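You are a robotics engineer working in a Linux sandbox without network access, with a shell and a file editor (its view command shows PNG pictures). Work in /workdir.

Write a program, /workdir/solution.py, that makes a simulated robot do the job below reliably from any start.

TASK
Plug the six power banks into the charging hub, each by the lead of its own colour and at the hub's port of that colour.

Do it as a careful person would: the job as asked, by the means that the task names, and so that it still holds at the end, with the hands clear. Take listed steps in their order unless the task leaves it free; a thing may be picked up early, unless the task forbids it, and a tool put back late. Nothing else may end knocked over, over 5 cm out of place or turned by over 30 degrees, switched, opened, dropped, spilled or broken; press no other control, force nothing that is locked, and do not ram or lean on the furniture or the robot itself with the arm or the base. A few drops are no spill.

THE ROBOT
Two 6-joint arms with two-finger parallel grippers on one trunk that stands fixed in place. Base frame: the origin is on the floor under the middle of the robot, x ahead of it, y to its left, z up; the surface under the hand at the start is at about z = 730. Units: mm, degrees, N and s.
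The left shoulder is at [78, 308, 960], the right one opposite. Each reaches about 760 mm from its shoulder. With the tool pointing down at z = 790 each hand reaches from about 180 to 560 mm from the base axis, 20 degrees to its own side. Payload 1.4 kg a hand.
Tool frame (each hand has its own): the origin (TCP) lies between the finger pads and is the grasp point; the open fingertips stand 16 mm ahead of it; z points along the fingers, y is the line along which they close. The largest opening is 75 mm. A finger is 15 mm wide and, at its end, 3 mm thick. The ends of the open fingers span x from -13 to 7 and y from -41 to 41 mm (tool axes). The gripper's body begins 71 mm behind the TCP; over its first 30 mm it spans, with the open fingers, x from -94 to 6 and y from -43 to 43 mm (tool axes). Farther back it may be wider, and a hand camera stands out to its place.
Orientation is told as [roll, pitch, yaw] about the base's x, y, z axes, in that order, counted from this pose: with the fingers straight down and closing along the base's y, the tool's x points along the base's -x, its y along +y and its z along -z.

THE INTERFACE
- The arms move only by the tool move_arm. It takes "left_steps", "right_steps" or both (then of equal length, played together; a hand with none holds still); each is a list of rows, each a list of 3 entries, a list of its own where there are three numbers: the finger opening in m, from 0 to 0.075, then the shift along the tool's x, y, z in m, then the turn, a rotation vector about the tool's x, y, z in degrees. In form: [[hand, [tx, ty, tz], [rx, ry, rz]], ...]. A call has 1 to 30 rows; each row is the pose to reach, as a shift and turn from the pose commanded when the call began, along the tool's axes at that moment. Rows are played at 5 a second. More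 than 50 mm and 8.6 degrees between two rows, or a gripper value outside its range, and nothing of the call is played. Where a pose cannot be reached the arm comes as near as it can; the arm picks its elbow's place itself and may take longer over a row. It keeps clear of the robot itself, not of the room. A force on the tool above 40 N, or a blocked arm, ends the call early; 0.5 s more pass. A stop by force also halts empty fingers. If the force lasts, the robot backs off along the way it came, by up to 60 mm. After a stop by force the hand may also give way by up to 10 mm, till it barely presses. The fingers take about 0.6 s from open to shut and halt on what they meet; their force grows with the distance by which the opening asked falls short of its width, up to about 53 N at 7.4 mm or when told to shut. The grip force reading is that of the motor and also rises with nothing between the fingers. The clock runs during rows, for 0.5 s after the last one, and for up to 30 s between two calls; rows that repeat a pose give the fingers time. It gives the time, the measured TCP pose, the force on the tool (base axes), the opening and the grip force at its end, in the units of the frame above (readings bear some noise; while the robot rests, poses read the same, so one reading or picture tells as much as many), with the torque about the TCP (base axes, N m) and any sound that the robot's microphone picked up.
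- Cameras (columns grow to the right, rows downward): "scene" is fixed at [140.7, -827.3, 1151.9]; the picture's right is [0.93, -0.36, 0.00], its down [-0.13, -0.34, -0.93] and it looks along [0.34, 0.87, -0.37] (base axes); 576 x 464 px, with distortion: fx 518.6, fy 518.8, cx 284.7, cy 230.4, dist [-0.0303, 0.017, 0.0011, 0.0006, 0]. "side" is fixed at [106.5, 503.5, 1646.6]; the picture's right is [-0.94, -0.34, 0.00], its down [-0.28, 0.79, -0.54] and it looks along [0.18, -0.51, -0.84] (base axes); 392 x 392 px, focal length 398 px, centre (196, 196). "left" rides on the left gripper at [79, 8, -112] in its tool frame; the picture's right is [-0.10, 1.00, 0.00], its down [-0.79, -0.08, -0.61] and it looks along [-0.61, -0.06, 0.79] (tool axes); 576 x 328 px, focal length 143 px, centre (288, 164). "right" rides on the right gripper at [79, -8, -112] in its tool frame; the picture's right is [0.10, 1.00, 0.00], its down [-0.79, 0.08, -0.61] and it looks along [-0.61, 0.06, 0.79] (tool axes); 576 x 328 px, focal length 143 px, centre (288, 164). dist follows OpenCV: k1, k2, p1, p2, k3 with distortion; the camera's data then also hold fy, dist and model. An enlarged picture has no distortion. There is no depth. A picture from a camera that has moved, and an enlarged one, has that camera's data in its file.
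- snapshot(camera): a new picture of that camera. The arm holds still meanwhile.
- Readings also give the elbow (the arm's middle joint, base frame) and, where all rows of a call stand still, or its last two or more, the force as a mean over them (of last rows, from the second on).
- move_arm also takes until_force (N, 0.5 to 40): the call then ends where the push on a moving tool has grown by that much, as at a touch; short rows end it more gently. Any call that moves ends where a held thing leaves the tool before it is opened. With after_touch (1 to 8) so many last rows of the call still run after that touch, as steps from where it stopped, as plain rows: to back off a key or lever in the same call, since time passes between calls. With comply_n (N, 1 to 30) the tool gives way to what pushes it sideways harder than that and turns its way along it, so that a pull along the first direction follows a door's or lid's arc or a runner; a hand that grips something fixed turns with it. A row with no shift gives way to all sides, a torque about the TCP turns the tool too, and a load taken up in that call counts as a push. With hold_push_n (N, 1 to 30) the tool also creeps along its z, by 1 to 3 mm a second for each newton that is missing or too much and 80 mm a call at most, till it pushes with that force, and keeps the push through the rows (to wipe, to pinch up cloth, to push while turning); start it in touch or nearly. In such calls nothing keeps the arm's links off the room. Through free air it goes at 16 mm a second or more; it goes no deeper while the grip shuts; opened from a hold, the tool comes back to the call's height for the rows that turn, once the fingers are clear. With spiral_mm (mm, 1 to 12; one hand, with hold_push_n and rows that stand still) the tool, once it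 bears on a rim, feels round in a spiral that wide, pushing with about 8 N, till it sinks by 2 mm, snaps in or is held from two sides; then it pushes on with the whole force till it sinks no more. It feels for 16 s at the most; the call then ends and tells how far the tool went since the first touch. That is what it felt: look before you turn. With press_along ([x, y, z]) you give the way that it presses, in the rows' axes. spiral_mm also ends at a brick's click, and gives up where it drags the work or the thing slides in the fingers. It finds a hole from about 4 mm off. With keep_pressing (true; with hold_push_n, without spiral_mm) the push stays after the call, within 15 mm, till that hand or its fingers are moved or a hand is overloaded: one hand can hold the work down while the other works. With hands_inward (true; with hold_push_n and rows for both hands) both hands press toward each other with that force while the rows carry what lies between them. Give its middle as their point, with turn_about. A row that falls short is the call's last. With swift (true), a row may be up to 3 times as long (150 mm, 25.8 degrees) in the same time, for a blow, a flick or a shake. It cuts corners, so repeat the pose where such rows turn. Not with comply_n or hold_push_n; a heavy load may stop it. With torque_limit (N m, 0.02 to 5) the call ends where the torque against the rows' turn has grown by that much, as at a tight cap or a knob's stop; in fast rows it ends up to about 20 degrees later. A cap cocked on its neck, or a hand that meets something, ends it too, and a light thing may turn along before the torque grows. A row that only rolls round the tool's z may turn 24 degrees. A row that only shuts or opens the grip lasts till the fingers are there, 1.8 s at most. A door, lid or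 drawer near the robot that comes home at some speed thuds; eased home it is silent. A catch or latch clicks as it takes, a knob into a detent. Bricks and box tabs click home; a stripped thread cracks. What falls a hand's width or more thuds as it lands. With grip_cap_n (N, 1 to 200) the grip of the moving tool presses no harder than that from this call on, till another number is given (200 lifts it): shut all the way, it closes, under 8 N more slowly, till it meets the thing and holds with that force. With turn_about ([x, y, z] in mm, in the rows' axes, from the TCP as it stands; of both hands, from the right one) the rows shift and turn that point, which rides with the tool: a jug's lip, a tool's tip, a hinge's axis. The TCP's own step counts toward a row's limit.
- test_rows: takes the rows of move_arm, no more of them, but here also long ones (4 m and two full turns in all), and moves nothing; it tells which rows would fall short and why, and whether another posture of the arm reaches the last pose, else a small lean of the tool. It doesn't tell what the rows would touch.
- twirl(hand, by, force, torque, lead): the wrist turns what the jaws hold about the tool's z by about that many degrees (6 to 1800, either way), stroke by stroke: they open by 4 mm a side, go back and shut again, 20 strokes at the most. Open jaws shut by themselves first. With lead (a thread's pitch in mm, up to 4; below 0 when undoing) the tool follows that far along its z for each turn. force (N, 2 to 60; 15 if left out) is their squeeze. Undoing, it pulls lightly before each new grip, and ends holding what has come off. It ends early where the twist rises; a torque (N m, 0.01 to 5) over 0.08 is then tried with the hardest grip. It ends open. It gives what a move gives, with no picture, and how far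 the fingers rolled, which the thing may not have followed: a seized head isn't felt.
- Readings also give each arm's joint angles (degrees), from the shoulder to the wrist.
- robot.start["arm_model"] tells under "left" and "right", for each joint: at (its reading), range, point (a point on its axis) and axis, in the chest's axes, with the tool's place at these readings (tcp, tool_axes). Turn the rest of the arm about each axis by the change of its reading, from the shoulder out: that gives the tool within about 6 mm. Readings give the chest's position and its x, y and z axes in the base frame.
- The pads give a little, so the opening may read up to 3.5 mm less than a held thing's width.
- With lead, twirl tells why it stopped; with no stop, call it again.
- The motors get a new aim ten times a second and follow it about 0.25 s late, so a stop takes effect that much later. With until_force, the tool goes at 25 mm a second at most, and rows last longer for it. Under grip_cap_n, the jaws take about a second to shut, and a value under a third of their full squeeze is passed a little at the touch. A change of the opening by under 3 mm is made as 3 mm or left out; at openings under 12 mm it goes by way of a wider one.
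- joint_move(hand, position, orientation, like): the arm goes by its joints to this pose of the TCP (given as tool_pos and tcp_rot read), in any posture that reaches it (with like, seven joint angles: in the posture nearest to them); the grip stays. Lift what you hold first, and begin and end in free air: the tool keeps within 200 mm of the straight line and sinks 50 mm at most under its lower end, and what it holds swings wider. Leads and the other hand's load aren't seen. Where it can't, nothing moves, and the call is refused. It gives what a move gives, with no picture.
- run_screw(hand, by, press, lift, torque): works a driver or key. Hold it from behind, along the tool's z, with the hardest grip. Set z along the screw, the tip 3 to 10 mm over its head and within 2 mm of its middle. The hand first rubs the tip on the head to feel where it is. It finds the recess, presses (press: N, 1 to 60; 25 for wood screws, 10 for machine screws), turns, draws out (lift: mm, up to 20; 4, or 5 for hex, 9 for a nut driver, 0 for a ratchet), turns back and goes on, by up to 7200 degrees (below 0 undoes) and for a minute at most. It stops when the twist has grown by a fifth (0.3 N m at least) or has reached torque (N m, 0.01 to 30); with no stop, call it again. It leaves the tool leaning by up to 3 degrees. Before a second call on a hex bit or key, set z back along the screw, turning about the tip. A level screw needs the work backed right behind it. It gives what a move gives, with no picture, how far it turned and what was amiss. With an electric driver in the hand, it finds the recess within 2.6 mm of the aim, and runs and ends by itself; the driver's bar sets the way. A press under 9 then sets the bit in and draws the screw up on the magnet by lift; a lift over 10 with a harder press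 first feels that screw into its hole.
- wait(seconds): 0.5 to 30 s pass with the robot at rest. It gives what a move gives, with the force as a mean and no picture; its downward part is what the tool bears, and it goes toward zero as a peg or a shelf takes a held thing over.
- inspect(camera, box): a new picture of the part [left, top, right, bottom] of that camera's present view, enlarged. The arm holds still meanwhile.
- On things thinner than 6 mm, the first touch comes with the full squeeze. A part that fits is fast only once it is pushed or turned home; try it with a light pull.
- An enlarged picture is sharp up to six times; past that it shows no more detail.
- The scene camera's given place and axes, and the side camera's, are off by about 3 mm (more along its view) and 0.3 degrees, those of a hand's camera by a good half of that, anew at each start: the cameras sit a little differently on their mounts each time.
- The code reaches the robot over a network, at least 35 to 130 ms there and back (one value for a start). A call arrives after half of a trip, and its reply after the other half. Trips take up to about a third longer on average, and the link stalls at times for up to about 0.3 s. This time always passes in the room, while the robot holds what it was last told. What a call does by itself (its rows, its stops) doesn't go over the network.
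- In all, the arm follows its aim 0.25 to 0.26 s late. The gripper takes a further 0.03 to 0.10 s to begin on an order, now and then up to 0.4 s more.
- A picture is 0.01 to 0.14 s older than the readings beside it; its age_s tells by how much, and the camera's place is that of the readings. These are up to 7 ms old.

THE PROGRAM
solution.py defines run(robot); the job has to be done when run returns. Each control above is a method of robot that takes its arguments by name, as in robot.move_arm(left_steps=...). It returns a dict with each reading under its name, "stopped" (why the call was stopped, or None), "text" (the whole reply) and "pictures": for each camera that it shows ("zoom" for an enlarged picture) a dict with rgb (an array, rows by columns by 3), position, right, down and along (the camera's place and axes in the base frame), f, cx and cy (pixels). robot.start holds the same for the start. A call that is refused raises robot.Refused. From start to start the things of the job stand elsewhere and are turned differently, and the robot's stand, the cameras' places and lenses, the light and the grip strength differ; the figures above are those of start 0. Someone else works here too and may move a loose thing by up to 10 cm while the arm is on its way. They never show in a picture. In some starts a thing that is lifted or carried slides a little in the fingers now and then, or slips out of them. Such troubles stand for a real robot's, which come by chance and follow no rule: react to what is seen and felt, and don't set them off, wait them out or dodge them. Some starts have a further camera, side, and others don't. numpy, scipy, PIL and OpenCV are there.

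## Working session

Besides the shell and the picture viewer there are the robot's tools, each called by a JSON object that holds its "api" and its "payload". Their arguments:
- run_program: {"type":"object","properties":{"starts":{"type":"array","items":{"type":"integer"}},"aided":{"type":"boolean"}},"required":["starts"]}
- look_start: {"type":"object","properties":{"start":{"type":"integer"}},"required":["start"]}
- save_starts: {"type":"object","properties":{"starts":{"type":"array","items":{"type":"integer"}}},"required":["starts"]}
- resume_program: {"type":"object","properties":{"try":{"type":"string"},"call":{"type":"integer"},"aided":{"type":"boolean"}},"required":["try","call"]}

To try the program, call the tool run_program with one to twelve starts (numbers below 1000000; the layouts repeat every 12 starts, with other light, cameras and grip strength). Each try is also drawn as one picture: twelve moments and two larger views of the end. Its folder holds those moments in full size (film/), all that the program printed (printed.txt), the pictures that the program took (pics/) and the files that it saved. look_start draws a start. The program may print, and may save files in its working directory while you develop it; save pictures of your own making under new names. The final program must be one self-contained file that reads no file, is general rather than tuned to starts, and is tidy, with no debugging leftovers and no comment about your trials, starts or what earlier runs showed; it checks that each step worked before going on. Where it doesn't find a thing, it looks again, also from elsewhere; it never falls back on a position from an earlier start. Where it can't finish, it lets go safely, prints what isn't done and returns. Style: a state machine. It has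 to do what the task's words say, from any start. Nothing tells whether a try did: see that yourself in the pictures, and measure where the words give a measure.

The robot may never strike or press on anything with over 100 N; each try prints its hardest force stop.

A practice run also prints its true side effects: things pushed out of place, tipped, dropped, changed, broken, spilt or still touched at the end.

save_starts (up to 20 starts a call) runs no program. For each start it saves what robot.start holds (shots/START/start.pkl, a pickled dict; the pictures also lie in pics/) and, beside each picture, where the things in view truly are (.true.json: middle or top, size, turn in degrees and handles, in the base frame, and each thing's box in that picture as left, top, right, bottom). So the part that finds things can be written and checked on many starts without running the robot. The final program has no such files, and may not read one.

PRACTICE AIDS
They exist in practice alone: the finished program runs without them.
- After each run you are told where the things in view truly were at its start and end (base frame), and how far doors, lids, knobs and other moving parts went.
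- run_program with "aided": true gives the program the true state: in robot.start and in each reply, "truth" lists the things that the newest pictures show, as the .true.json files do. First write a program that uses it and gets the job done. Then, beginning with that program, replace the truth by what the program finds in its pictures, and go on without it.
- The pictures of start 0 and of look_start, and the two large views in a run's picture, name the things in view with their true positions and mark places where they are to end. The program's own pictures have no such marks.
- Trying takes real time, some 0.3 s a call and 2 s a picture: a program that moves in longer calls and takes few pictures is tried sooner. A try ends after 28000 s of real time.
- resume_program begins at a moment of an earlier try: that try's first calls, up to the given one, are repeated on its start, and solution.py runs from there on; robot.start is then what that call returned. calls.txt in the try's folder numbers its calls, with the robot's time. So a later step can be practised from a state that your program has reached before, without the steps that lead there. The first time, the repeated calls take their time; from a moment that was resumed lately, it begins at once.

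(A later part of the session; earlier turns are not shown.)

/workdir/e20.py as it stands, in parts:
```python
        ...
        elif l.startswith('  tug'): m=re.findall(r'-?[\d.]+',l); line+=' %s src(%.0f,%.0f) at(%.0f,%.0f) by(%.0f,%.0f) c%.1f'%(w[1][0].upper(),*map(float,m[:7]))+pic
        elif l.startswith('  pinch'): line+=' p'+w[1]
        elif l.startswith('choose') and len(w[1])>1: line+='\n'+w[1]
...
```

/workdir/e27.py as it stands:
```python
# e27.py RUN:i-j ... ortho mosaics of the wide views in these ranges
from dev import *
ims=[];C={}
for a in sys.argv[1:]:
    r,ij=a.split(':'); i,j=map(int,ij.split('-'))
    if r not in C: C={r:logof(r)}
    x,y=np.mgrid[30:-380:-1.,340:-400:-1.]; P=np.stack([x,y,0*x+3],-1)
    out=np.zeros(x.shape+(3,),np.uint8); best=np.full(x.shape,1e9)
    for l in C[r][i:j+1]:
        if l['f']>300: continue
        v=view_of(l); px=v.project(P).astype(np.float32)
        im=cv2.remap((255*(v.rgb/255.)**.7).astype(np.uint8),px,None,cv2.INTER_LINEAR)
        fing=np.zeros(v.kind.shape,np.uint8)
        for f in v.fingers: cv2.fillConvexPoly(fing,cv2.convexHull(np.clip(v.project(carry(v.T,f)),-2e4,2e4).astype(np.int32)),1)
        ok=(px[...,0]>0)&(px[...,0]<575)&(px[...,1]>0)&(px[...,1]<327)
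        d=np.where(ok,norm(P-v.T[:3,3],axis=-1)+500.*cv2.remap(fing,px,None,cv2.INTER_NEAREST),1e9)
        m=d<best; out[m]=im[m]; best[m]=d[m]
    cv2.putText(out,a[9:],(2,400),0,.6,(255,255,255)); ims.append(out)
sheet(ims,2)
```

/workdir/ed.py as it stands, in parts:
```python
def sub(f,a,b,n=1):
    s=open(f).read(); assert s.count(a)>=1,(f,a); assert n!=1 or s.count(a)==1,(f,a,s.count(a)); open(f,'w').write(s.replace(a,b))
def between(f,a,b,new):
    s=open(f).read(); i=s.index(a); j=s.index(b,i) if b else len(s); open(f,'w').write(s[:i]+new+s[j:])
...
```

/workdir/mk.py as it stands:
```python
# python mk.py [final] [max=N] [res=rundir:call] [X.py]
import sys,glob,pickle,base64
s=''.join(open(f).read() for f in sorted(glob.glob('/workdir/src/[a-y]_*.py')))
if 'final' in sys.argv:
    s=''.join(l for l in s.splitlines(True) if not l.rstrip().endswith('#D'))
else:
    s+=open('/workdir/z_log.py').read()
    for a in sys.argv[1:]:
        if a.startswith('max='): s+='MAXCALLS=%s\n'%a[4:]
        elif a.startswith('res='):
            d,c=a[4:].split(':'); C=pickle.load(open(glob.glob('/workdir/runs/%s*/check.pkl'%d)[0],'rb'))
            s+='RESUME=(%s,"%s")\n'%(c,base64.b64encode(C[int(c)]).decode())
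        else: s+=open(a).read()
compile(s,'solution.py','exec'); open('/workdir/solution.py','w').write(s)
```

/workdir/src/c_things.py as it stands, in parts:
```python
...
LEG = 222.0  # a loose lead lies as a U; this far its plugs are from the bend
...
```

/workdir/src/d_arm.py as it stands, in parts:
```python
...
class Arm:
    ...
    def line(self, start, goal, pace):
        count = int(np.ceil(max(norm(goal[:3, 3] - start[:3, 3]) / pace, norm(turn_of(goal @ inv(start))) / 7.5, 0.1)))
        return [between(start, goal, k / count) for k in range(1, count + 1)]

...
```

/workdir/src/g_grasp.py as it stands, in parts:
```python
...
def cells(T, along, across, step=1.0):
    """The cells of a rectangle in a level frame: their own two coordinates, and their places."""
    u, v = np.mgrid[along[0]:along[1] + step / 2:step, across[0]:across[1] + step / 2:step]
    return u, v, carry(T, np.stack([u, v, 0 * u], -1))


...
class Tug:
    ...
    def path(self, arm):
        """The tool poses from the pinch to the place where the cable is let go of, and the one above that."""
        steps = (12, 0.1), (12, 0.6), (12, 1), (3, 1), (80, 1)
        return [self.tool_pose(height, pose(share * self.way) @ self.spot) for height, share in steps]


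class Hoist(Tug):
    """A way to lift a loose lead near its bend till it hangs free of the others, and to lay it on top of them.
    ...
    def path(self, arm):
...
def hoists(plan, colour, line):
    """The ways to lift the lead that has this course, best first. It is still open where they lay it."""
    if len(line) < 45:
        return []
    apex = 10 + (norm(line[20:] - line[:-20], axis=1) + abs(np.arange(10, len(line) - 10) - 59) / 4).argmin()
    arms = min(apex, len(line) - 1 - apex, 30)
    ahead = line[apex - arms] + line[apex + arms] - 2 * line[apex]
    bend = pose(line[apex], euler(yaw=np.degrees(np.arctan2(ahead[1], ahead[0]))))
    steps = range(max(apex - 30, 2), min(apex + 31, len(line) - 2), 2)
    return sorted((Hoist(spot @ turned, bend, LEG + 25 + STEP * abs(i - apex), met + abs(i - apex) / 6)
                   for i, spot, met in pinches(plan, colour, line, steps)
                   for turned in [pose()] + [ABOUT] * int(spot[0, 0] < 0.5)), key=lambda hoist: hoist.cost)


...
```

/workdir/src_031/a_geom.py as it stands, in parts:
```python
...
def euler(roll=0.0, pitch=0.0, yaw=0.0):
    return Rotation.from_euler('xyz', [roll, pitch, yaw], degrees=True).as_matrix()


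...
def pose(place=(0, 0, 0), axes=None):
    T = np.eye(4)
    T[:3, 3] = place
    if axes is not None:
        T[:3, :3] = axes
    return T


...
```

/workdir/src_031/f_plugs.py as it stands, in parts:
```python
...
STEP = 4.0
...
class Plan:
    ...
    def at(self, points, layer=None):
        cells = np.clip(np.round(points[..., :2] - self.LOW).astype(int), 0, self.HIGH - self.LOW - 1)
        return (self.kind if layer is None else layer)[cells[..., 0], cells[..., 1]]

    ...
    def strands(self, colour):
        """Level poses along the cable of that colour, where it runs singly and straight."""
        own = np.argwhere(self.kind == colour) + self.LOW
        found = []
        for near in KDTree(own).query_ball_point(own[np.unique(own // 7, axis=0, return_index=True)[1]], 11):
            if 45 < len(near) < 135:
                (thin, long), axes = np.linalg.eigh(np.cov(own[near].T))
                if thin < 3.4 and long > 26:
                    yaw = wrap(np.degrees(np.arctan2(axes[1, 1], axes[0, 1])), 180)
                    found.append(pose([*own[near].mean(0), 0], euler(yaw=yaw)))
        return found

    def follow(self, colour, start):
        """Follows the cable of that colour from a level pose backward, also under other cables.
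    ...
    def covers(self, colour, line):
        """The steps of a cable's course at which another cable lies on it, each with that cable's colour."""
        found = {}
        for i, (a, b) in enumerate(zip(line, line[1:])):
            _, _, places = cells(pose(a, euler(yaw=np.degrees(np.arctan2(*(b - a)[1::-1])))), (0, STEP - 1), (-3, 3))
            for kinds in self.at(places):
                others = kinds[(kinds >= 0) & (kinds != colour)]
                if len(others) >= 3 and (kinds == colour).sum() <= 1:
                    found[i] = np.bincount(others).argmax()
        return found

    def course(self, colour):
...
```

```bash
cd /workdir && for s in 1 3 7 8; do echo == $s; cat runs/032_start$s/out.txt | cut -c1-220; done
```

```text
== 1
under [('red large plug', {np.int64(1): 42}), ('orange large plug', {np.int64(0): 45})]
  hoist left [-59.9 195.2] [-286.5 185.7] [-310.0 200.0] cost 0.5 hook 42 [-88.0 200.0] hang 247 yaw -4>0 spot 73 #17
  pinch 2.3 [-2.9 0.5 0.0] [0.1 -10.0 4.9]
   gap 2.3
   gap 2.2
   gap 2.3
   gap 2.3
scan 19 25
under [('orange large plug', {np.int64(0): 37}), ('orange small plug', {np.int64(0): 48})]
  tug left [-129.1 244.2] [-287.5 160.5] [-0.0 -175.0] cost 7.2 hook 37 [-193.5 139.0]  #27
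  pinch 3.1 [-0.3 -1.2 0.0] [-2.3 -4.4 8.7]
scan 29 35
under [('orange large plug', {np.int64(0): 24}), ('orange small plug', {np.int64(0): 46})]
real 182s cpu 24s calls 96 sim 136
== 3
under [('green large plug', {np.int64(5): 58}), ('green small plug', {np.int64(5): 62}), ('purple large plug', {np.int64(3): 39}), ('purple small plug', {np.int64(3): 36}), ('orange large plug', {np.int64(0): 26}), ('ora
  hoist right [-53.9 -203.4] [-275.9 -169.4] [-310.0 -220.0] cost 2.5 hook 25 [-88.0 -220.0] hang 255 yaw -16>0 spot -82 #17
  pinch 2.9 [0.8 -5.4 0.0] [-1.5 5.1 3.0]
   gap 3.3
   gap 3.3
   gap 3.3
   gap 3.3
scan 19 25
under [('green large plug', {np.int64(5): 29}), ('purple small plug', {np.int64(3): 49}), ('orange large plug', {np.int64(0): 24}), ('orange small plug', {np.int64(0): 33})]
  hoist right [-80.2 -220.9] [-304.5 -176.6] [-310.0 -140.0] cost 0.3 hook 0 [-88.0 -140.0] hang 247 yaw -15>0 spot 47 #27
  pinch 3.3 [-1.7 1.7 0.0] [1.8 -4.1 5.6]
   gap 3.3
   gap 3.3
   gap 3.3
   gap 3.3
scan 29 35
under [('green large plug', {np.int64(2): 56}), ('green small plug', {np.int64(2): 62}), ('yellow small plug', {np.int64(3): 7}), ('orange large plug', {np.int64(0): 24}), ('orange small plug', {np.int64(0): 33})]
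  hoist right [-45.0 -12.7] [-221.8 -104.9] [-350.0 -40.0] cost 1.8 hook 0 [-128.0 -40.0] hang 279 yaw 16>0 spot 6 #37
  pinch 3.3 [2.1 -1.0 0.0] [2.0 -0.6 2.3]
   gap 3.3
   gap 3.3
   gap 3.3
   gap 3.3
scan 39 45
real 331s cpu 25s calls 142 sim 226
== 7
under [('blue large plug', {np.int64(0): 47}), ('blue small plug', {np.int64(0): 49, np.int64(5): 29}), ('red large plug', {np.int64(4): 39})]
  hoist left [-111.5 35.0] [-304.2 134.2] [-310.0 120.0] cost 1.6 hook 0 [-88.0 120.0] hang 263 yaw -26>0 spot -77 #17
  pinch 2.8 [-1.3 -2.3 0.0] [0.9 7.3 5.1]
   gap 2.8
   gap 2.8
   gap 2.8
   gap 2.8
scan 19 25
under [('red large plug', {np.int64(4): 41}), ('red small plug', {np.int64(5): 9, np.int64(4): 34})]
  hoist left [-163.6 154.2] [-311.6 75.6] [-310.0 100.0] cost 4.6 hook 41 [-95.6 157.5] hang 327 yaw 13>14 spot 25 #27
  pinch 2.5 [2.6 -2.4 0.0] [0.0 -7.6 9.2]
   gap 2.5
   gap 2.5
   gap 2.5
   gap 2.5
scan 29 35
under [('blue large plug', {np.int64(0): 28, np.int64(5): 10}), ('blue small plug', {np.int64(0): 28})]
real 241s cpu 19s calls 107 sim 168
== 8
under [('purple large plug', {np.int64(1): 23}), ('yellow large plug', {np.int64(5): 33}), ('yellow small plug', {np.int64(5): 24}), ('orange large plug', {np.int64(0): 25}), ('orange small plug', {np.int64(0): 28})]
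  hoist right [-33.2 -87.5] [-243.2 -62.2] [-310.0 -140.0] cost 1.1 hook 0 [-117.7 -251.0] hang 247 yaw -2>-29 spot 86 #17
  pinch 3.1 [0.9 1.6 0.0] [1.5 -5.0 3.6]
   gap 3.1
   gap 3.1
   gap 3.1
   gap 3.1
scan 19 25
under [('green large plug', {np.int64(5): 33}), ('green small plug', {np.int64(5): 20}), ('yellow small plug', {np.int64(5): 55, np.int64(1): 56}), ('orange large plug', {np.int64(0): 26}), ('orange small plug', {np.int6
  hoist right [-59.0 -147.8] [-281.8 -179.2] [-290.0 -80.0] cost 2.4 hook 32 [-179.0 112.3] hang 247 yaw 1>59 spot 86 #27
  pinch 2.7 [-3.0 -1.3 0.0] [1.4 -5.3 4.9]
   gap 2.7
   gap 2.7
   gap 2.7
   gap 2.7
scan 29 35
under [('blue large plug', {np.int64(3): 62}), ('blue small plug', {np.int64(3): 56}), ('yellow large plug', {np.int64(5): 60}), ('yellow small plug', {np.int64(5): 59}), ('orange large plug', {np.int64(0): 26}), ('orang
  hoist left [-89.5 47.7] [-293.0 -44.9] [-330.0 -40.0] cost 1.2 hook 44 [-115.6 17.5] hang 247 yaw 31>14 spot -48 #37
  pinch 3.1 [0.0 -2.0 0.0] [0.8 0.4 8.4]
   gap 3.1
   gap 3.1
   gap 3.1
   gap 3.1
scan 39 45
real 331s cpu 23s calls 144 sim 226
```

```bash
cd /workdir && python e27.py 032_start1:6-15 032_start1:19-25 032_start1:29-35 032_start3:6-15 032_start3:19-25 032_start3:29-35 && cp v/m.png v/a.png; python e27.py 032_start3:39-45 032_start7:6-15 032_start7:19-25 032_start7:29-35 && cp v/m.png v/b.png;  python e27.py 032_start8:6-15 032_start8:19-25 032_start8:29-35 032_start8:39-45 && cp v/m.png v/c.png
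```

```text
(no output)
```

View /workdir/v/a.png

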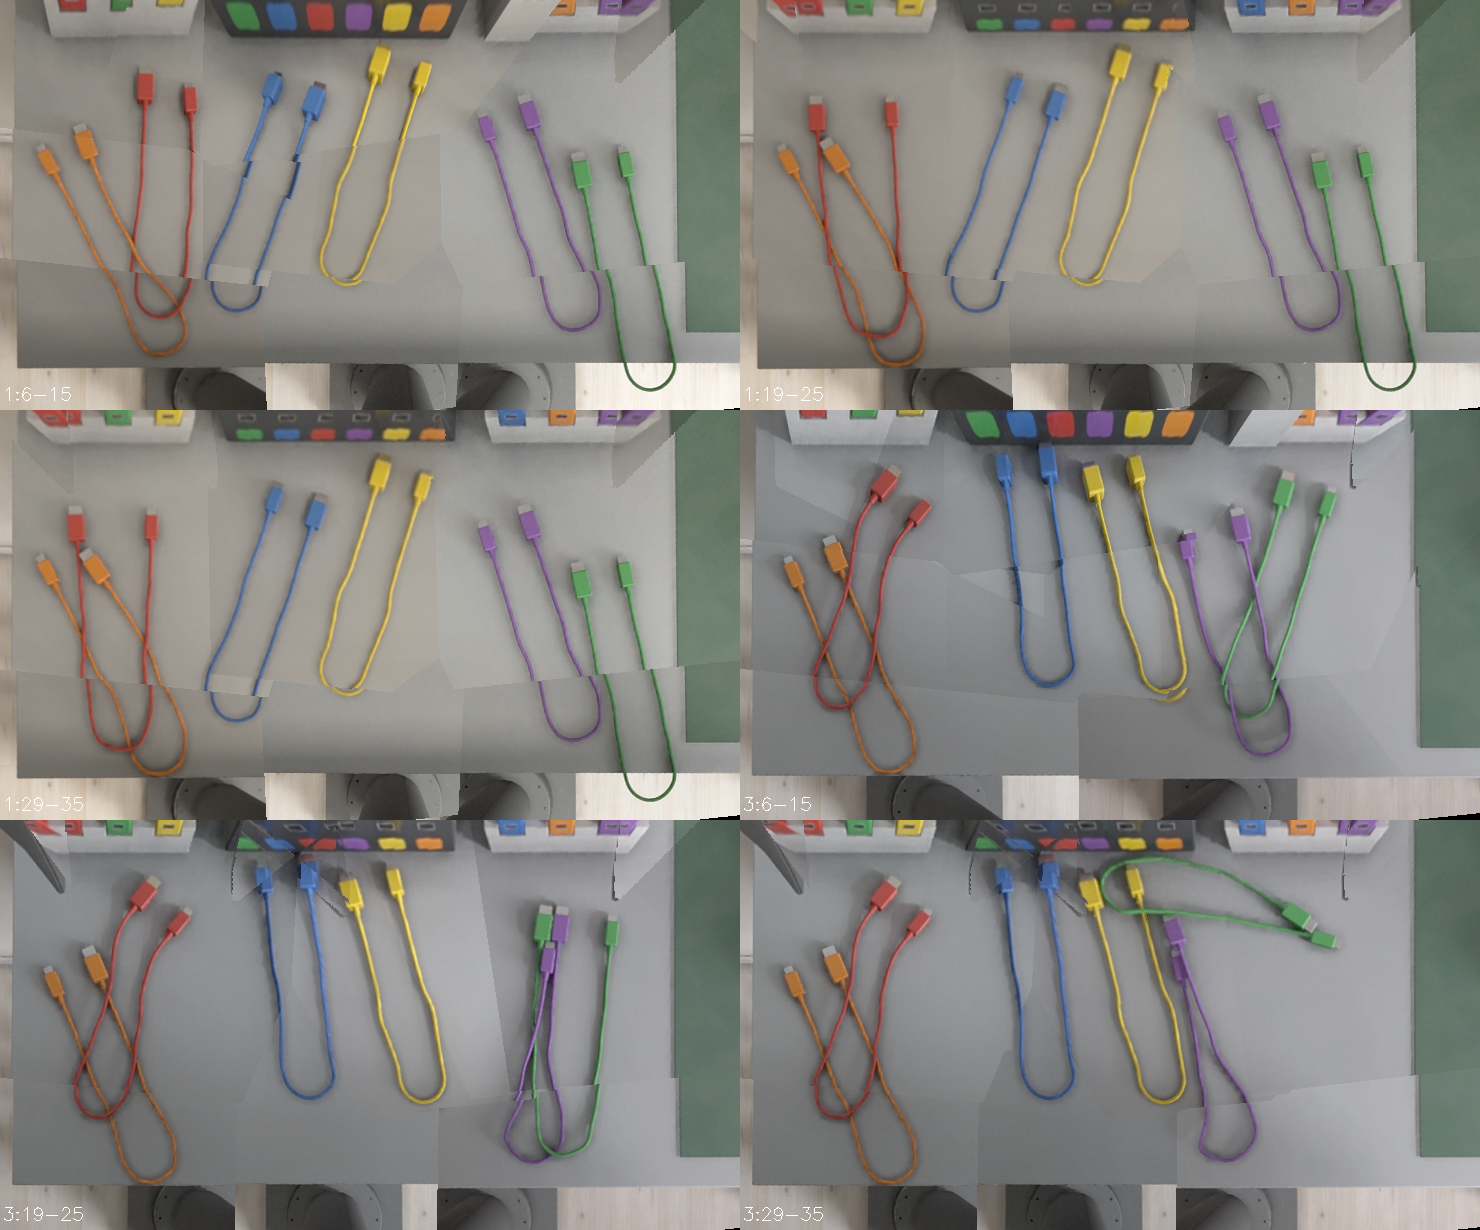

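View /workdir/v/b.png

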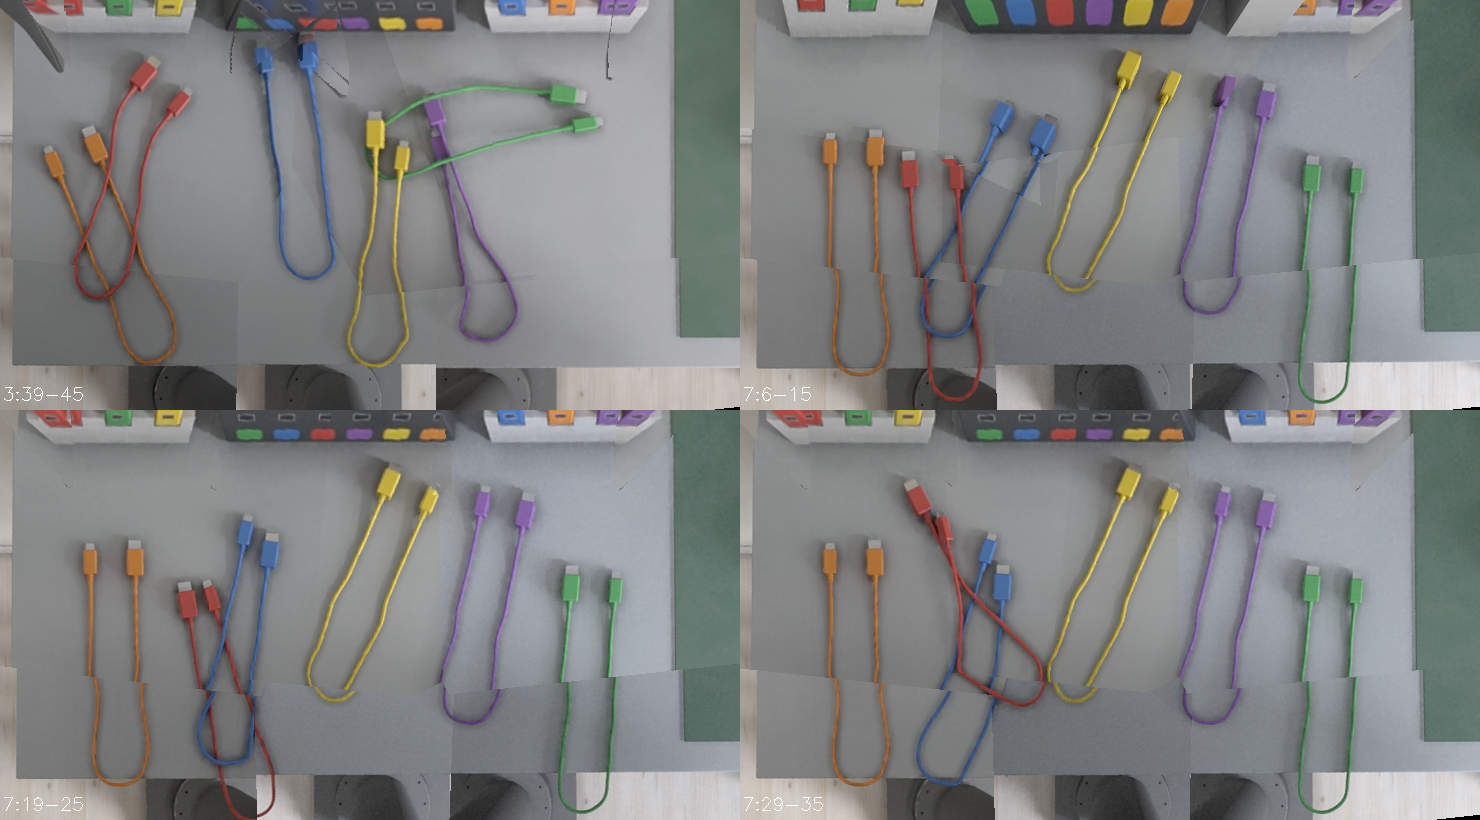

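View /workdir/v/c.png

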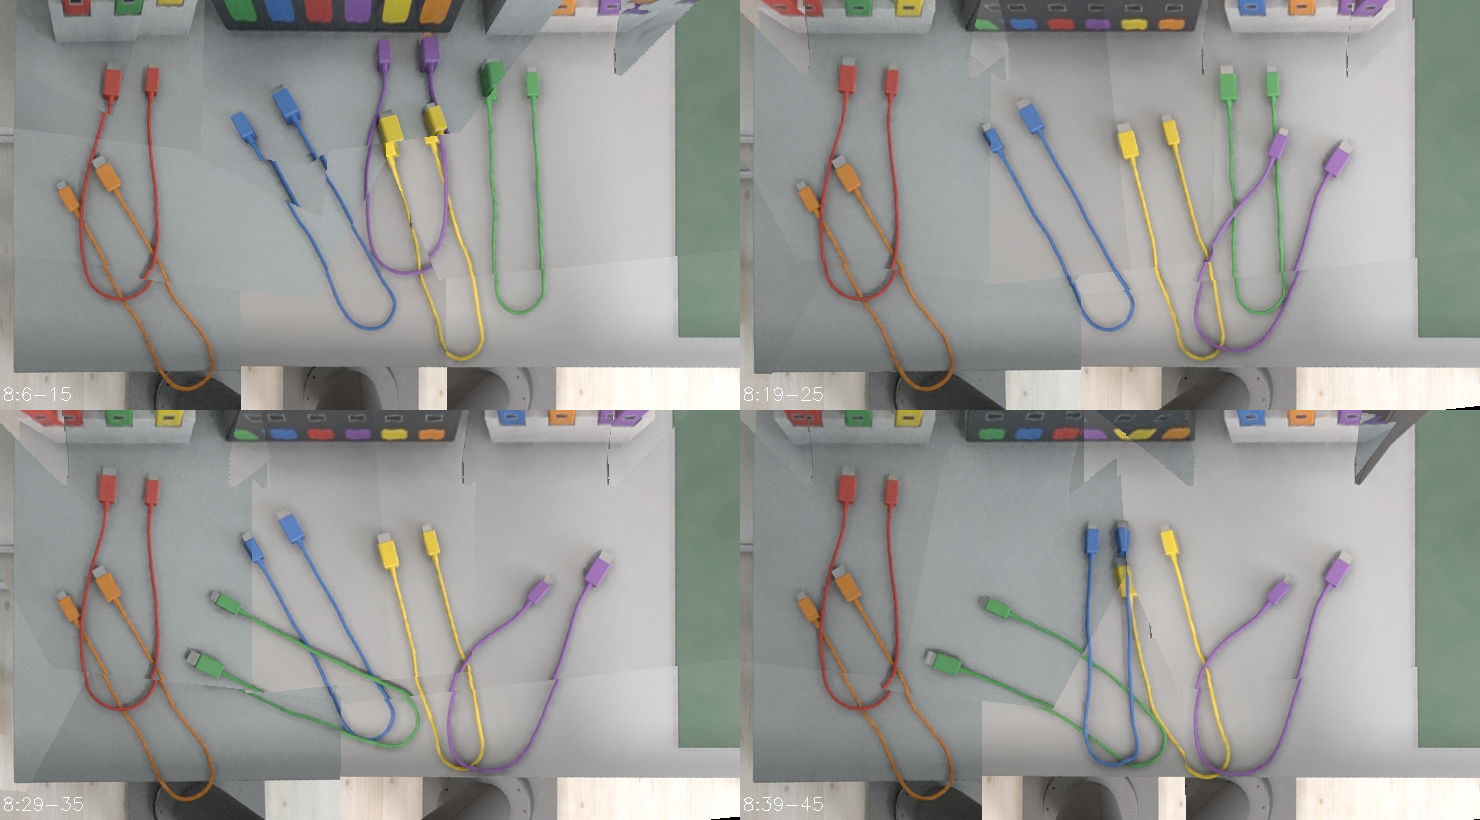

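```bash
cd /workdir && cat ed.py && cat > /tmp/p1.py <<'EOF'
import sys; sys.path.insert(0,'/workdir')
from ed import *
between(F,"        found = {}\n        for i, (a, b) in enumerate(zip(line, line[1:])):","        return found\n\n    def course",
'''        found = {}
        for i, (a, b) in enumerate(zip(line, line[1:])):
            frame = pose(a, euler(yaw=np.degrees(np.arctan2(*(b - a)[1::-1]))))
            around = self.at(cells(frame, (-12, 12), (-12, 12))[2])
            for kinds in self.at(cells(frame, (0, STEP - 1), (-3, 3))[2]):
                others = kinds[(kinds >= 0) & (kinds != colour)]
                if len(others) >= 3 and (kinds == colour).sum() <= 1 and (around == (other := np.bincount(others).argmax())).sum() > 45:
                    found[i] = other
''')
sub(G,'''    """The ways to lift the lead that has this course, best first. It is still open where they lay it."""''','''    """The ways to lift the lead that has this course, best first. It is still open where they lay it.

    It hangs straight from its bend, but a cable that lies on it close to the fingers would be carried along.
    """''')
sub(G,'''    return sorted((Hoist(spot @ turned, bend, LEG + 25 + STEP * abs(i - apex), met + abs(i - apex) / 6)
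''','''    covers = np.array([*plan.covers(colour, line), -99])
    return sorted((Hoist(spot @ turned, bend, LEG + 25 + STEP * abs(i - apex),
                         met + abs(i - apex) / 5 + max(14 - abs(covers - i).min(), 0) / 2.5)
''')
EOF
python /tmp/p1.py && sed -n '/def covers/,/def course/p' src/f_plugs.py && python dry.py | tail -5
```

```text
def sub(f,a,b,n=1):
    s=open(f).read(); assert s.count(a)>=1,(f,a); assert n!=1 or s.count(a)==1,(f,a,s.count(a)); open(f,'w').write(s.replace(a,b))
def between(f,a,b,new):
    s=open(f).read(); i=s.index(a); j=s.index(b,i) if b else len(s); open(f,'w').write(s[:i]+new+s[j:])
A,B,C,D,E,F,G,H=['/workdir/src/'+n+'.py' for n in 'a_geom b_vision c_things d_arm e_survey f_plugs g_grasp h_job'.split()]
    def covers(self, colour, line):
        """The steps of a cable's course at which another cable lies on it, each with that cable's colour."""
        found = {}
        for i, (a, b) in enumerate(zip(line, line[1:])):
            frame = pose(a, euler(yaw=np.degrees(np.arctan2(*(b - a)[1::-1]))))
            around = self.at(cells(frame, (-12, 12), (-12, 12))[2])
            for kinds in self.at(cells(frame, (0, STEP - 1), (-3, 3))[2]):
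                others = kinds[(kinds >= 0) & (kinds != colour)]
                if len(others) >= 3 and (kinds == colour).sum() <= 1 and (around == (other := np.bincount(others).argmax())).sum() > 45:
                    found[i] = other
        return found

    def course(self, colour):
{'scan': 14, 'choose': 14, 'study': 11, 'T: it is not where it was seen': 2, 'recover': 10, 'hover': 4, 'descend': 3, 'take': 3, 'lift': 3, 'offer': 3, 'shift': 2, 'trace': 8, 'pinch': 8, 'T: its cable is not where it w': 7, 'pull': 1, 'T: its cable slipped out of th': 1}
```

```bash
cd /workdir && python - <<'EOF'
from ed import *
sub('e20.py',"        elif l.startswith('  pinch')","        elif l.startswith('  hoist'): m=re.findall(r'-?[\\d.]+',l); line+=' HOIST %s src(%.0f,%.0f) at(%.0f,%.0f) to(%.0f,%.0f) c%.1f h%s y%s>%s'%(w[1][0].upper(),*map(float,m[:7]),m[10],m[11],m[12])+pic\n        elif l.startswith('  pinch')")
EOF
python mk.py max=1300 && cat z_log.py
```

```text
import pickle, time, traceback, zlib
LOG=[]; CALLS=[0]; CHECK={}; NOW=[0,'']
np.set_printoptions(suppress=True,precision=1,linewidth=170,formatter={'float_kind':lambda v:'%.1f'%v})
_f=open('out.txt','w')
def dbg(*a): print(*a,file=_f,flush=True)
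_look=Arm.look
def look(self,target,zoom):
    v=_look(self,target,zoom); v.n=len(LOG)
    LOG.append(dict(side=self.side,jpg=cv2.imencode('.png',v.rgb)[1],f=v.f,c=v.centre,read=v.read,q=v.q,T=v.T,cast=self.cast,tag=NOW[1],offsets=self.offsets.copy(),station=self.station.copy(),hand=self.read,gap=self.gap,fingers=v.fingers,t=NOW[0]))
    return v
Arm.look=look
_reg=Arm.register
def register(self,view,*a,**k):
    ok=_reg(self,view,*a,**k); LOG[view.n].update(T=view.T,reg=ok); return ok
Arm.register=register
def mark(v,plug):
    LOG[v.n].update(plug=plug.T,shape=plug.shape.name,colour=plug.colour,T=v.T); return '#%d'%v.n
class Spy:
    def __init__(s,r): s.r=r; s.start=r.start; s.Refused=r.Refused
    def __getattr__(s,n):
        def call(**k):
            CALLS[0]+=1; r=getattr(s.r,n)(**k); NOW[0]=r.get('t',NOW[0])
            if r.get('heard') or r.get('stopped'): dbg('   !',r.get('t'),r.get('stopped'),r.get('heard'))
            if CALLS[0]>MAXCALLS: raise SystemExit
            return r
        return call
class _P(pickle.Pickler):
    def persistent_id(s,o):
        if isinstance(o,Spy): return 'robot'
        if o is LARGE: return 'L'
        if o is SMALL: return 'S'
        if isinstance(o,Part): return 'part'
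        if isinstance(o,type) and o.__name__ in('Job','Arm','Chain','View','Station','End','Plug','Plan','Grasp','Tug','Hoist'): return 'c'+o.__name__
        if isinstance(o,View) and getattr(o,'n',None) is not None: return 'view'
        if isinstance(o,Plan) and o is not s.keep[0] and o is not s.keep[1]: return 'view'
def checkpoint(job,state):
    import io
    NOW[1]=state.__name__
    if state.__name__ in('scan','study','trace','offer','review','finish'): dbg('>',state.__name__,job.end.name if job.end and state.__name__ in('study','trace') else '','@%d %.0fs'%(CALLS[0],NOW[0]))
    if state.__name__ in('scan','study','trace','offer','review'):
        b=io.BytesIO(); lens=[(a.lens.hue,a.lens.purity,a.lens.light,a.lens.tinted,a.lens.rgb) for a in job.arms]
        for a in job.arms: a.lens.hue=a.lens.purity=a.lens.light=a.lens.tinted=a.lens.rgb=None
        P=_P(b); P.keep=(job.plan,job.end and job.end.plug and job.end.plug.plan); P.dump((job,state.__name__)); CHECK[CALLS[0]]=zlib.compress(b.getvalue(),1)
def run(robot):
    import io,base64
    t0=time.time(); spy=Spy(robot); state=None
    try:
        if RESUME:
            class U(pickle.Unpickler):
                def persistent_load(s,i): return spy if i=='robot' else LARGE if i=='L' else SMALL if i=='S' else globals()[i[1:]] if i[0]=='c' else None
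            job,name=U(io.BytesIO(zlib.decompress(base64.b64decode(RESUME[1])))).load(); state=getattr(job,name); CALLS[0]=RESUME[0]
            job.station.__dict__.pop('parts',None)
        else: job=Job(spy)
        (EXPERIMENT or Job.run)(job,state)
    except SystemExit: dbg('MAXCALLS')
    except Exception: dbg(traceback.format_exc()); print('CRASH',traceback.format_exc()[-400:])
    finally:
        dbg('real %.0fs cpu %.0fs calls %d sim %.0f'%(time.time()-t0,time.process_time(),CALLS[0],NOW[0]))
        pickle.dump(dict(log=LOG),open('log.pkl','wb')); pickle.dump(CHECK,open('check.pkl','wb'))
RESUME=None; MAXCALLS=4000; EXPERIMENT=None
```

{"api": "run_program", "payload": {"starts": [1,3,9,11]}}

```text
start 1: the program ran to its end; ended at 1039 s after 832 calls; force stops 0; side effects: none; picture: runs/033_start1/film.png
truly, at the start (base frame, mm): orange lead middle [297.0, 267.0, 733.0]; orange large plug middle [415.0, 303.0, 734.0], turned -70.0 degrees; orange small plug middle [397.0, 340.0, 734.0], turned -62.0 degrees; red lead middle [343.0, 228.0, 733.0]; red large plug middle [471.0, 245.0, 734.0], turned -92.0 degrees; red small plug middle [458.0, 201.0, 734.0], turned -86.0 degrees; blue lead middle [347.0, 136.0, 732.0]; blue large plug middle [455.0, 75.0, 734.0], turned -109.0 degrees; blue small plug middle [469.0, 117.0, 734.0], turned -109.0 degrees; yellow lead middle [372.0, 26.0, 732.0]; yellow large plug middle [495.0, 11.0, 734.0], turned -107.0 degrees; yellow small plug middle [482.0, -31.0, 734.0], turned -107.0 degrees; purple lead middle [321.0, -157.0, 732.0]; purple large plug middle [444.0, -140.0, 734.0], turned -72.0 degrees; purple small plug middle [430.0, -98.0, 734.0], turned -72.0 degrees; green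 lead middle [270.0, -236.0, 732.0]
truly, at the end (base frame, mm): orange lead middle [409.0, -104.0, 747.0]; orange large plug middle [517.0, -40.0, 764.0], turned -89.0 degrees; orange small plug middle [518.0, -170.0, 764.0], turned -91.0 degrees; red lead middle [435.0, 191.0, 745.0]; red large plug middle [517.0, 68.0, 764.0], turned -90.0 degrees; red small plug middle [518.0, 314.0, 764.0], turned -89.0 degrees; blue lead middle [427.0, -11.0, 744.0]; blue large plug middle [517.0, 104.0, 764.0], turned -90.0 degrees; blue small plug middle [518.0, -124.0, 764.0], turned -91.0 degrees; yellow lead middle [427.0, 111.0, 746.0]; yellow large plug middle [518.0, -4.0, 764.0], turned -90.0 degrees; yellow small plug middle [517.0, 225.0, 764.0], turned -90.0 degrees; purple lead middle [434.0, -91.0, 749.0]; purple large plug middle [518.0, 32.0, 764.0], turned -90.0 degrees; purple small plug middle [516.0, -214.0, 764.0], turned -90.0 degrees; green lead middle [408.0, 200.0, 746.0]
green large plug: it is not where it was seen
green large plug: the fingers shut to 13 mm on its cable
green large plug: the fingers shut to 15 mm on its cable
green large plug: the fingers shut to 16 mm on its cable
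green large plug: the fingers shut to 16 mm on its cable

start 3: the program ran to its end; ended at 1356 s after 981 calls; force stops 0; side effects: none; picture: runs/033_start3/film.png
truly, at the start (base frame, mm): orange lead middle [291.0, 216.0, 732.0]; orange large plug middle [412.0, 243.0, 734.0], turned -67.0 degrees; orange small plug middle [394.0, 284.0, 734.0], turned -67.0 degrees; red lead middle [358.0, 222.0, 734.0]; red large plug middle [483.0, 196.0, 734.0], turned -129.0 degrees; red small plug middle [455.0, 162.0, 734.0], turned -129.0 degrees; blue lead middle [380.0, 39.0, 732.0]; blue large plug middle [504.0, 32.0, 734.0], turned -83.0 degrees; blue small plug middle [498.0, 76.0, 734.0], turned -83.0 degrees; yellow lead middle [373.0, -64.0, 732.0]; yellow large plug middle [486.0, -12.0, 734.0], turned -75.0 degrees; yellow small plug middle [497.0, -54.0, 734.0], turned -75.0 degrees; purple lead middle [313.0, -164.0, 734.0]; purple large plug middle [440.0, -161.0, 735.0], turned -77.0 degrees; purple small plug middle [422.0, -107.0, 734.0], turned -81.0 degrees; green lead middle [353.0, -189.0, 733.0]
truly, at the end (base frame, mm): orange lead middle [410.0, -153.0, 746.0]; orange large plug middle [518.0, -90.0, 764.0], turned -90.0 degrees; orange small plug middle [517.0, -220.0, 764.0], turned -90.0 degrees; red lead middle [436.0, 142.0, 744.0]; red large plug middle [517.0, 18.0, 763.0], turned -91.0 degrees; red small plug middle [518.0, 265.0, 764.0], turned -89.0 degrees; blue lead middle [430.0, -62.0, 744.0]; blue large plug middle [517.0, 54.0, 764.0], turned -90.0 degrees; blue small plug middle [517.0, -175.0, 764.0], turned -90.0 degrees; yellow lead middle [431.0, 57.0, 745.0]; yellow large plug middle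 [517.0, -53.0, 764.0], turned -91.0 degrees; yellow small plug middle [516.0, 174.0, 764.0], turned -88.0 degrees; purple lead middle [415.0, 99.0, 744.0]; purple large plug middle [518.0, -18.0, 764.0], turned -90.0 degrees; purple small plug middle [309.0, 224.0, 737.0], turned -134.0 degrees; green lead middle [420.0, 170.0, 750.0]
green large plug: the fingers shut to 8 mm on its cable
purple small plug: a finger came down on it
purple small plug: the fingers shut to 16 mm on its cable
purple small plug: the fingers shut to 12 mm on its cable
purple small plug: the fingers shut to 8 mm on its cable
purple small plug: the fingers shut to 12 mm on its cable
purple small plug: no hand can get at it
purple small plug: no hand can get at it
Not done: the purple small plug is not in its port.

start 9: the program ran to its end; ended at 938 s after 701 calls; force stops 0; side effects: none; picture: runs/033_start9/film.png
truly, at the start (base frame, mm): orange lead middle [255.0, 303.0, 732.0]; orange large plug middle [369.0, 255.0, 734.0], turned -103.0 degrees; orange small plug middle [378.0, 298.0, 734.0], turned -103.0 degrees; red lead middle [255.0, 134.0, 733.0]; red large plug middle [382.0, 147.0, 734.0], turned -96.0 degrees; red small plug middle [371.0, 90.0, 734.0], turned -95.0 degrees; blue lead middle [357.0, 88.0, 732.0]; blue large plug middle [481.0, 95.0, 734.0], turned -77.0 degrees; blue small plug middle [470.0, 138.0, 734.0], turned -78.0 degrees; yellow lead middle [316.0, -43.0, 734.0]; yellow large plug middle [410.0, 26.0, 735.0], turned -66.0 degrees; yellow small plug middle [432.0, 8.0, 735.0], turned -61.0 degrees; purple lead middle [371.0, -34.0, 733.0]; purple large plug middle [473.0, -103.0, 734.0], turned -115.0 degrees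; purple small plug middle [492.0, -63.0, 734.0], turned -115.0 degrees; green lead middle [248.0, -208.0, 732.0]
truly, at the end (base frame, mm): orange lead middle [410.0, -104.0, 746.0]; orange large plug middle [518.0, -40.0, 764.0], turned -90.0 degrees; orange small plug middle [517.0, -170.0, 764.0], turned -90.0 degrees; red lead middle [433.0, 192.0, 746.0]; red large plug middle [518.0, 68.0, 764.0], turned -90.0 degrees; red small plug middle [518.0, 315.0, 764.0], turned -89.0 degrees; blue lead middle [427.0, -11.0, 749.0]; blue large plug middle [517.0, 104.0, 764.0], turned -90.0 degrees; blue small plug middle [517.0, -125.0, 764.0], turned -90.0 degrees; yellow lead middle [435.0, 118.0, 747.0]; yellow large plug middle [517.0, -4.0, 764.0], turned -90.0 degrees; yellow small plug middle [517.0, 224.0, 764.0], turned -89.0 degrees; purple lead middle [415.0, -92.0, 746.0]; purple large plug middle [517.0, 32.0, 764.0], turned 90.0 degrees; purple small plug middle [517.0, -215.0, 764.0], turned 90.0 degrees; green lead middle [409.0, 202.0, 746.0]
blue small plug: the left arm was stopped: stopped in row 1 (left hand): the arm was blocked (arm near the robot's body); the commanded pose is now the measured one
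blue large plug: it is not where it was seen

start 11: the program ran to its end; ended at 1816 s after 1301 calls; force stops 0; side effects: none; picture: runs/033_start11/film.png
truly, at the start (base frame, mm): orange lead middle [303.0, 241.0, 733.0]; orange large plug middle [430.0, 238.0, 735.0], turned -84.0 degrees; orange small plug middle [418.0, 274.0, 734.0], turned -88.0 degrees; red lead middle [346.0, 214.0, 733.0]; red large plug middle [464.0, 187.0, 734.0], turned -118.0 degrees; red small plug middle [451.0, 144.0, 734.0], turned -114.0 degrees; blue lead middle [335.0, 51.0, 733.0]; blue large plug middle [455.0, 54.0, 734.0], turned -73.0 degrees; blue small plug middle [452.0, 100.0, 734.0], turned -79.0 degrees; yellow lead middle [296.0, -5.0, 733.0]; yellow large plug middle [419.0, -32.0, 734.0], turned -108.0 degrees; yellow small plug middle [401.0, -63.0, 734.0], turned -105.0 degrees; purple lead middle [354.0, -189.0, 732.0]; purple large plug middle [473.0, -155.0, 734.0], turned -64.0 degrees; purple small plug middle [454.0, -116.0, 734.0], turned -64.0 degrees; green lead middle [349.0, -286.0, 732.0]
truly, at the end (base frame, mm): orange lead middle [416.0, -165.0, 745.0]; orange large plug middle [517.0, -90.0, 764.0], turned -90.0 degrees; orange small plug middle [518.0, -219.0, 764.0], turned -91.0 degrees; red lead middle [355.0, -231.0, 733.0]; red large plug middle [268.0, -157.0, 734.0], turned 14.0 degrees; red small plug middle [361.0, -84.0, 734.0], turned 8.0 degrees; blue lead middle [436.0, 148.0, 738.0]; blue large plug middle [517.0, 54.0, 763.0], turned -91.0 degrees; blue small plug middle [323.0, 251.0, 734.0], turned 23.0 degrees; yellow lead middle [414.0, -104.0, 743.0]; yellow large plug middle [516.0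, -53.0, 764.0], turned -93.0 degrees; yellow small plug middle [274.0, -129.0, 734.0], turned 69.0 degrees; purple lead middle [436.0, -143.0, 743.0]; purple large plug middle [517.0, -19.0, 762.0], turned -89.0 degrees; purple small plug middle [518.0, -265.0, 764.0], turned -91.0 degrees; green lead middle [410.0, 160.0, 743.0]
yellow small plug: it is not where it was seen
blue small plug: it is not where it was seen
orange large plug: the fingers shut to 16 mm on its cable
red large plug: the fingers shut to 15 mm on its cable
yellow large plug: the fingers shut to 12 mm on its cable
red large plug: the fingers shut to 15 mm on its cable
yellow large plug: the fingers shut to 7 mm on its cable
red large plug: the fingers shut to 12 mm on its cable
red small plug: the fingers shut to 6 mm on its cable
yellow small plug: the fingers shut to 8 mm on its cable
yellow small plug: the fingers shut to 8 mm on its cable
yellow small plug: the fingers shut to 8 mm on its cable
yellow small plug: the right arm was stopped: stopped in row 5 (right hand): the held thing left the tool; the commanded pose is now the measured one
```

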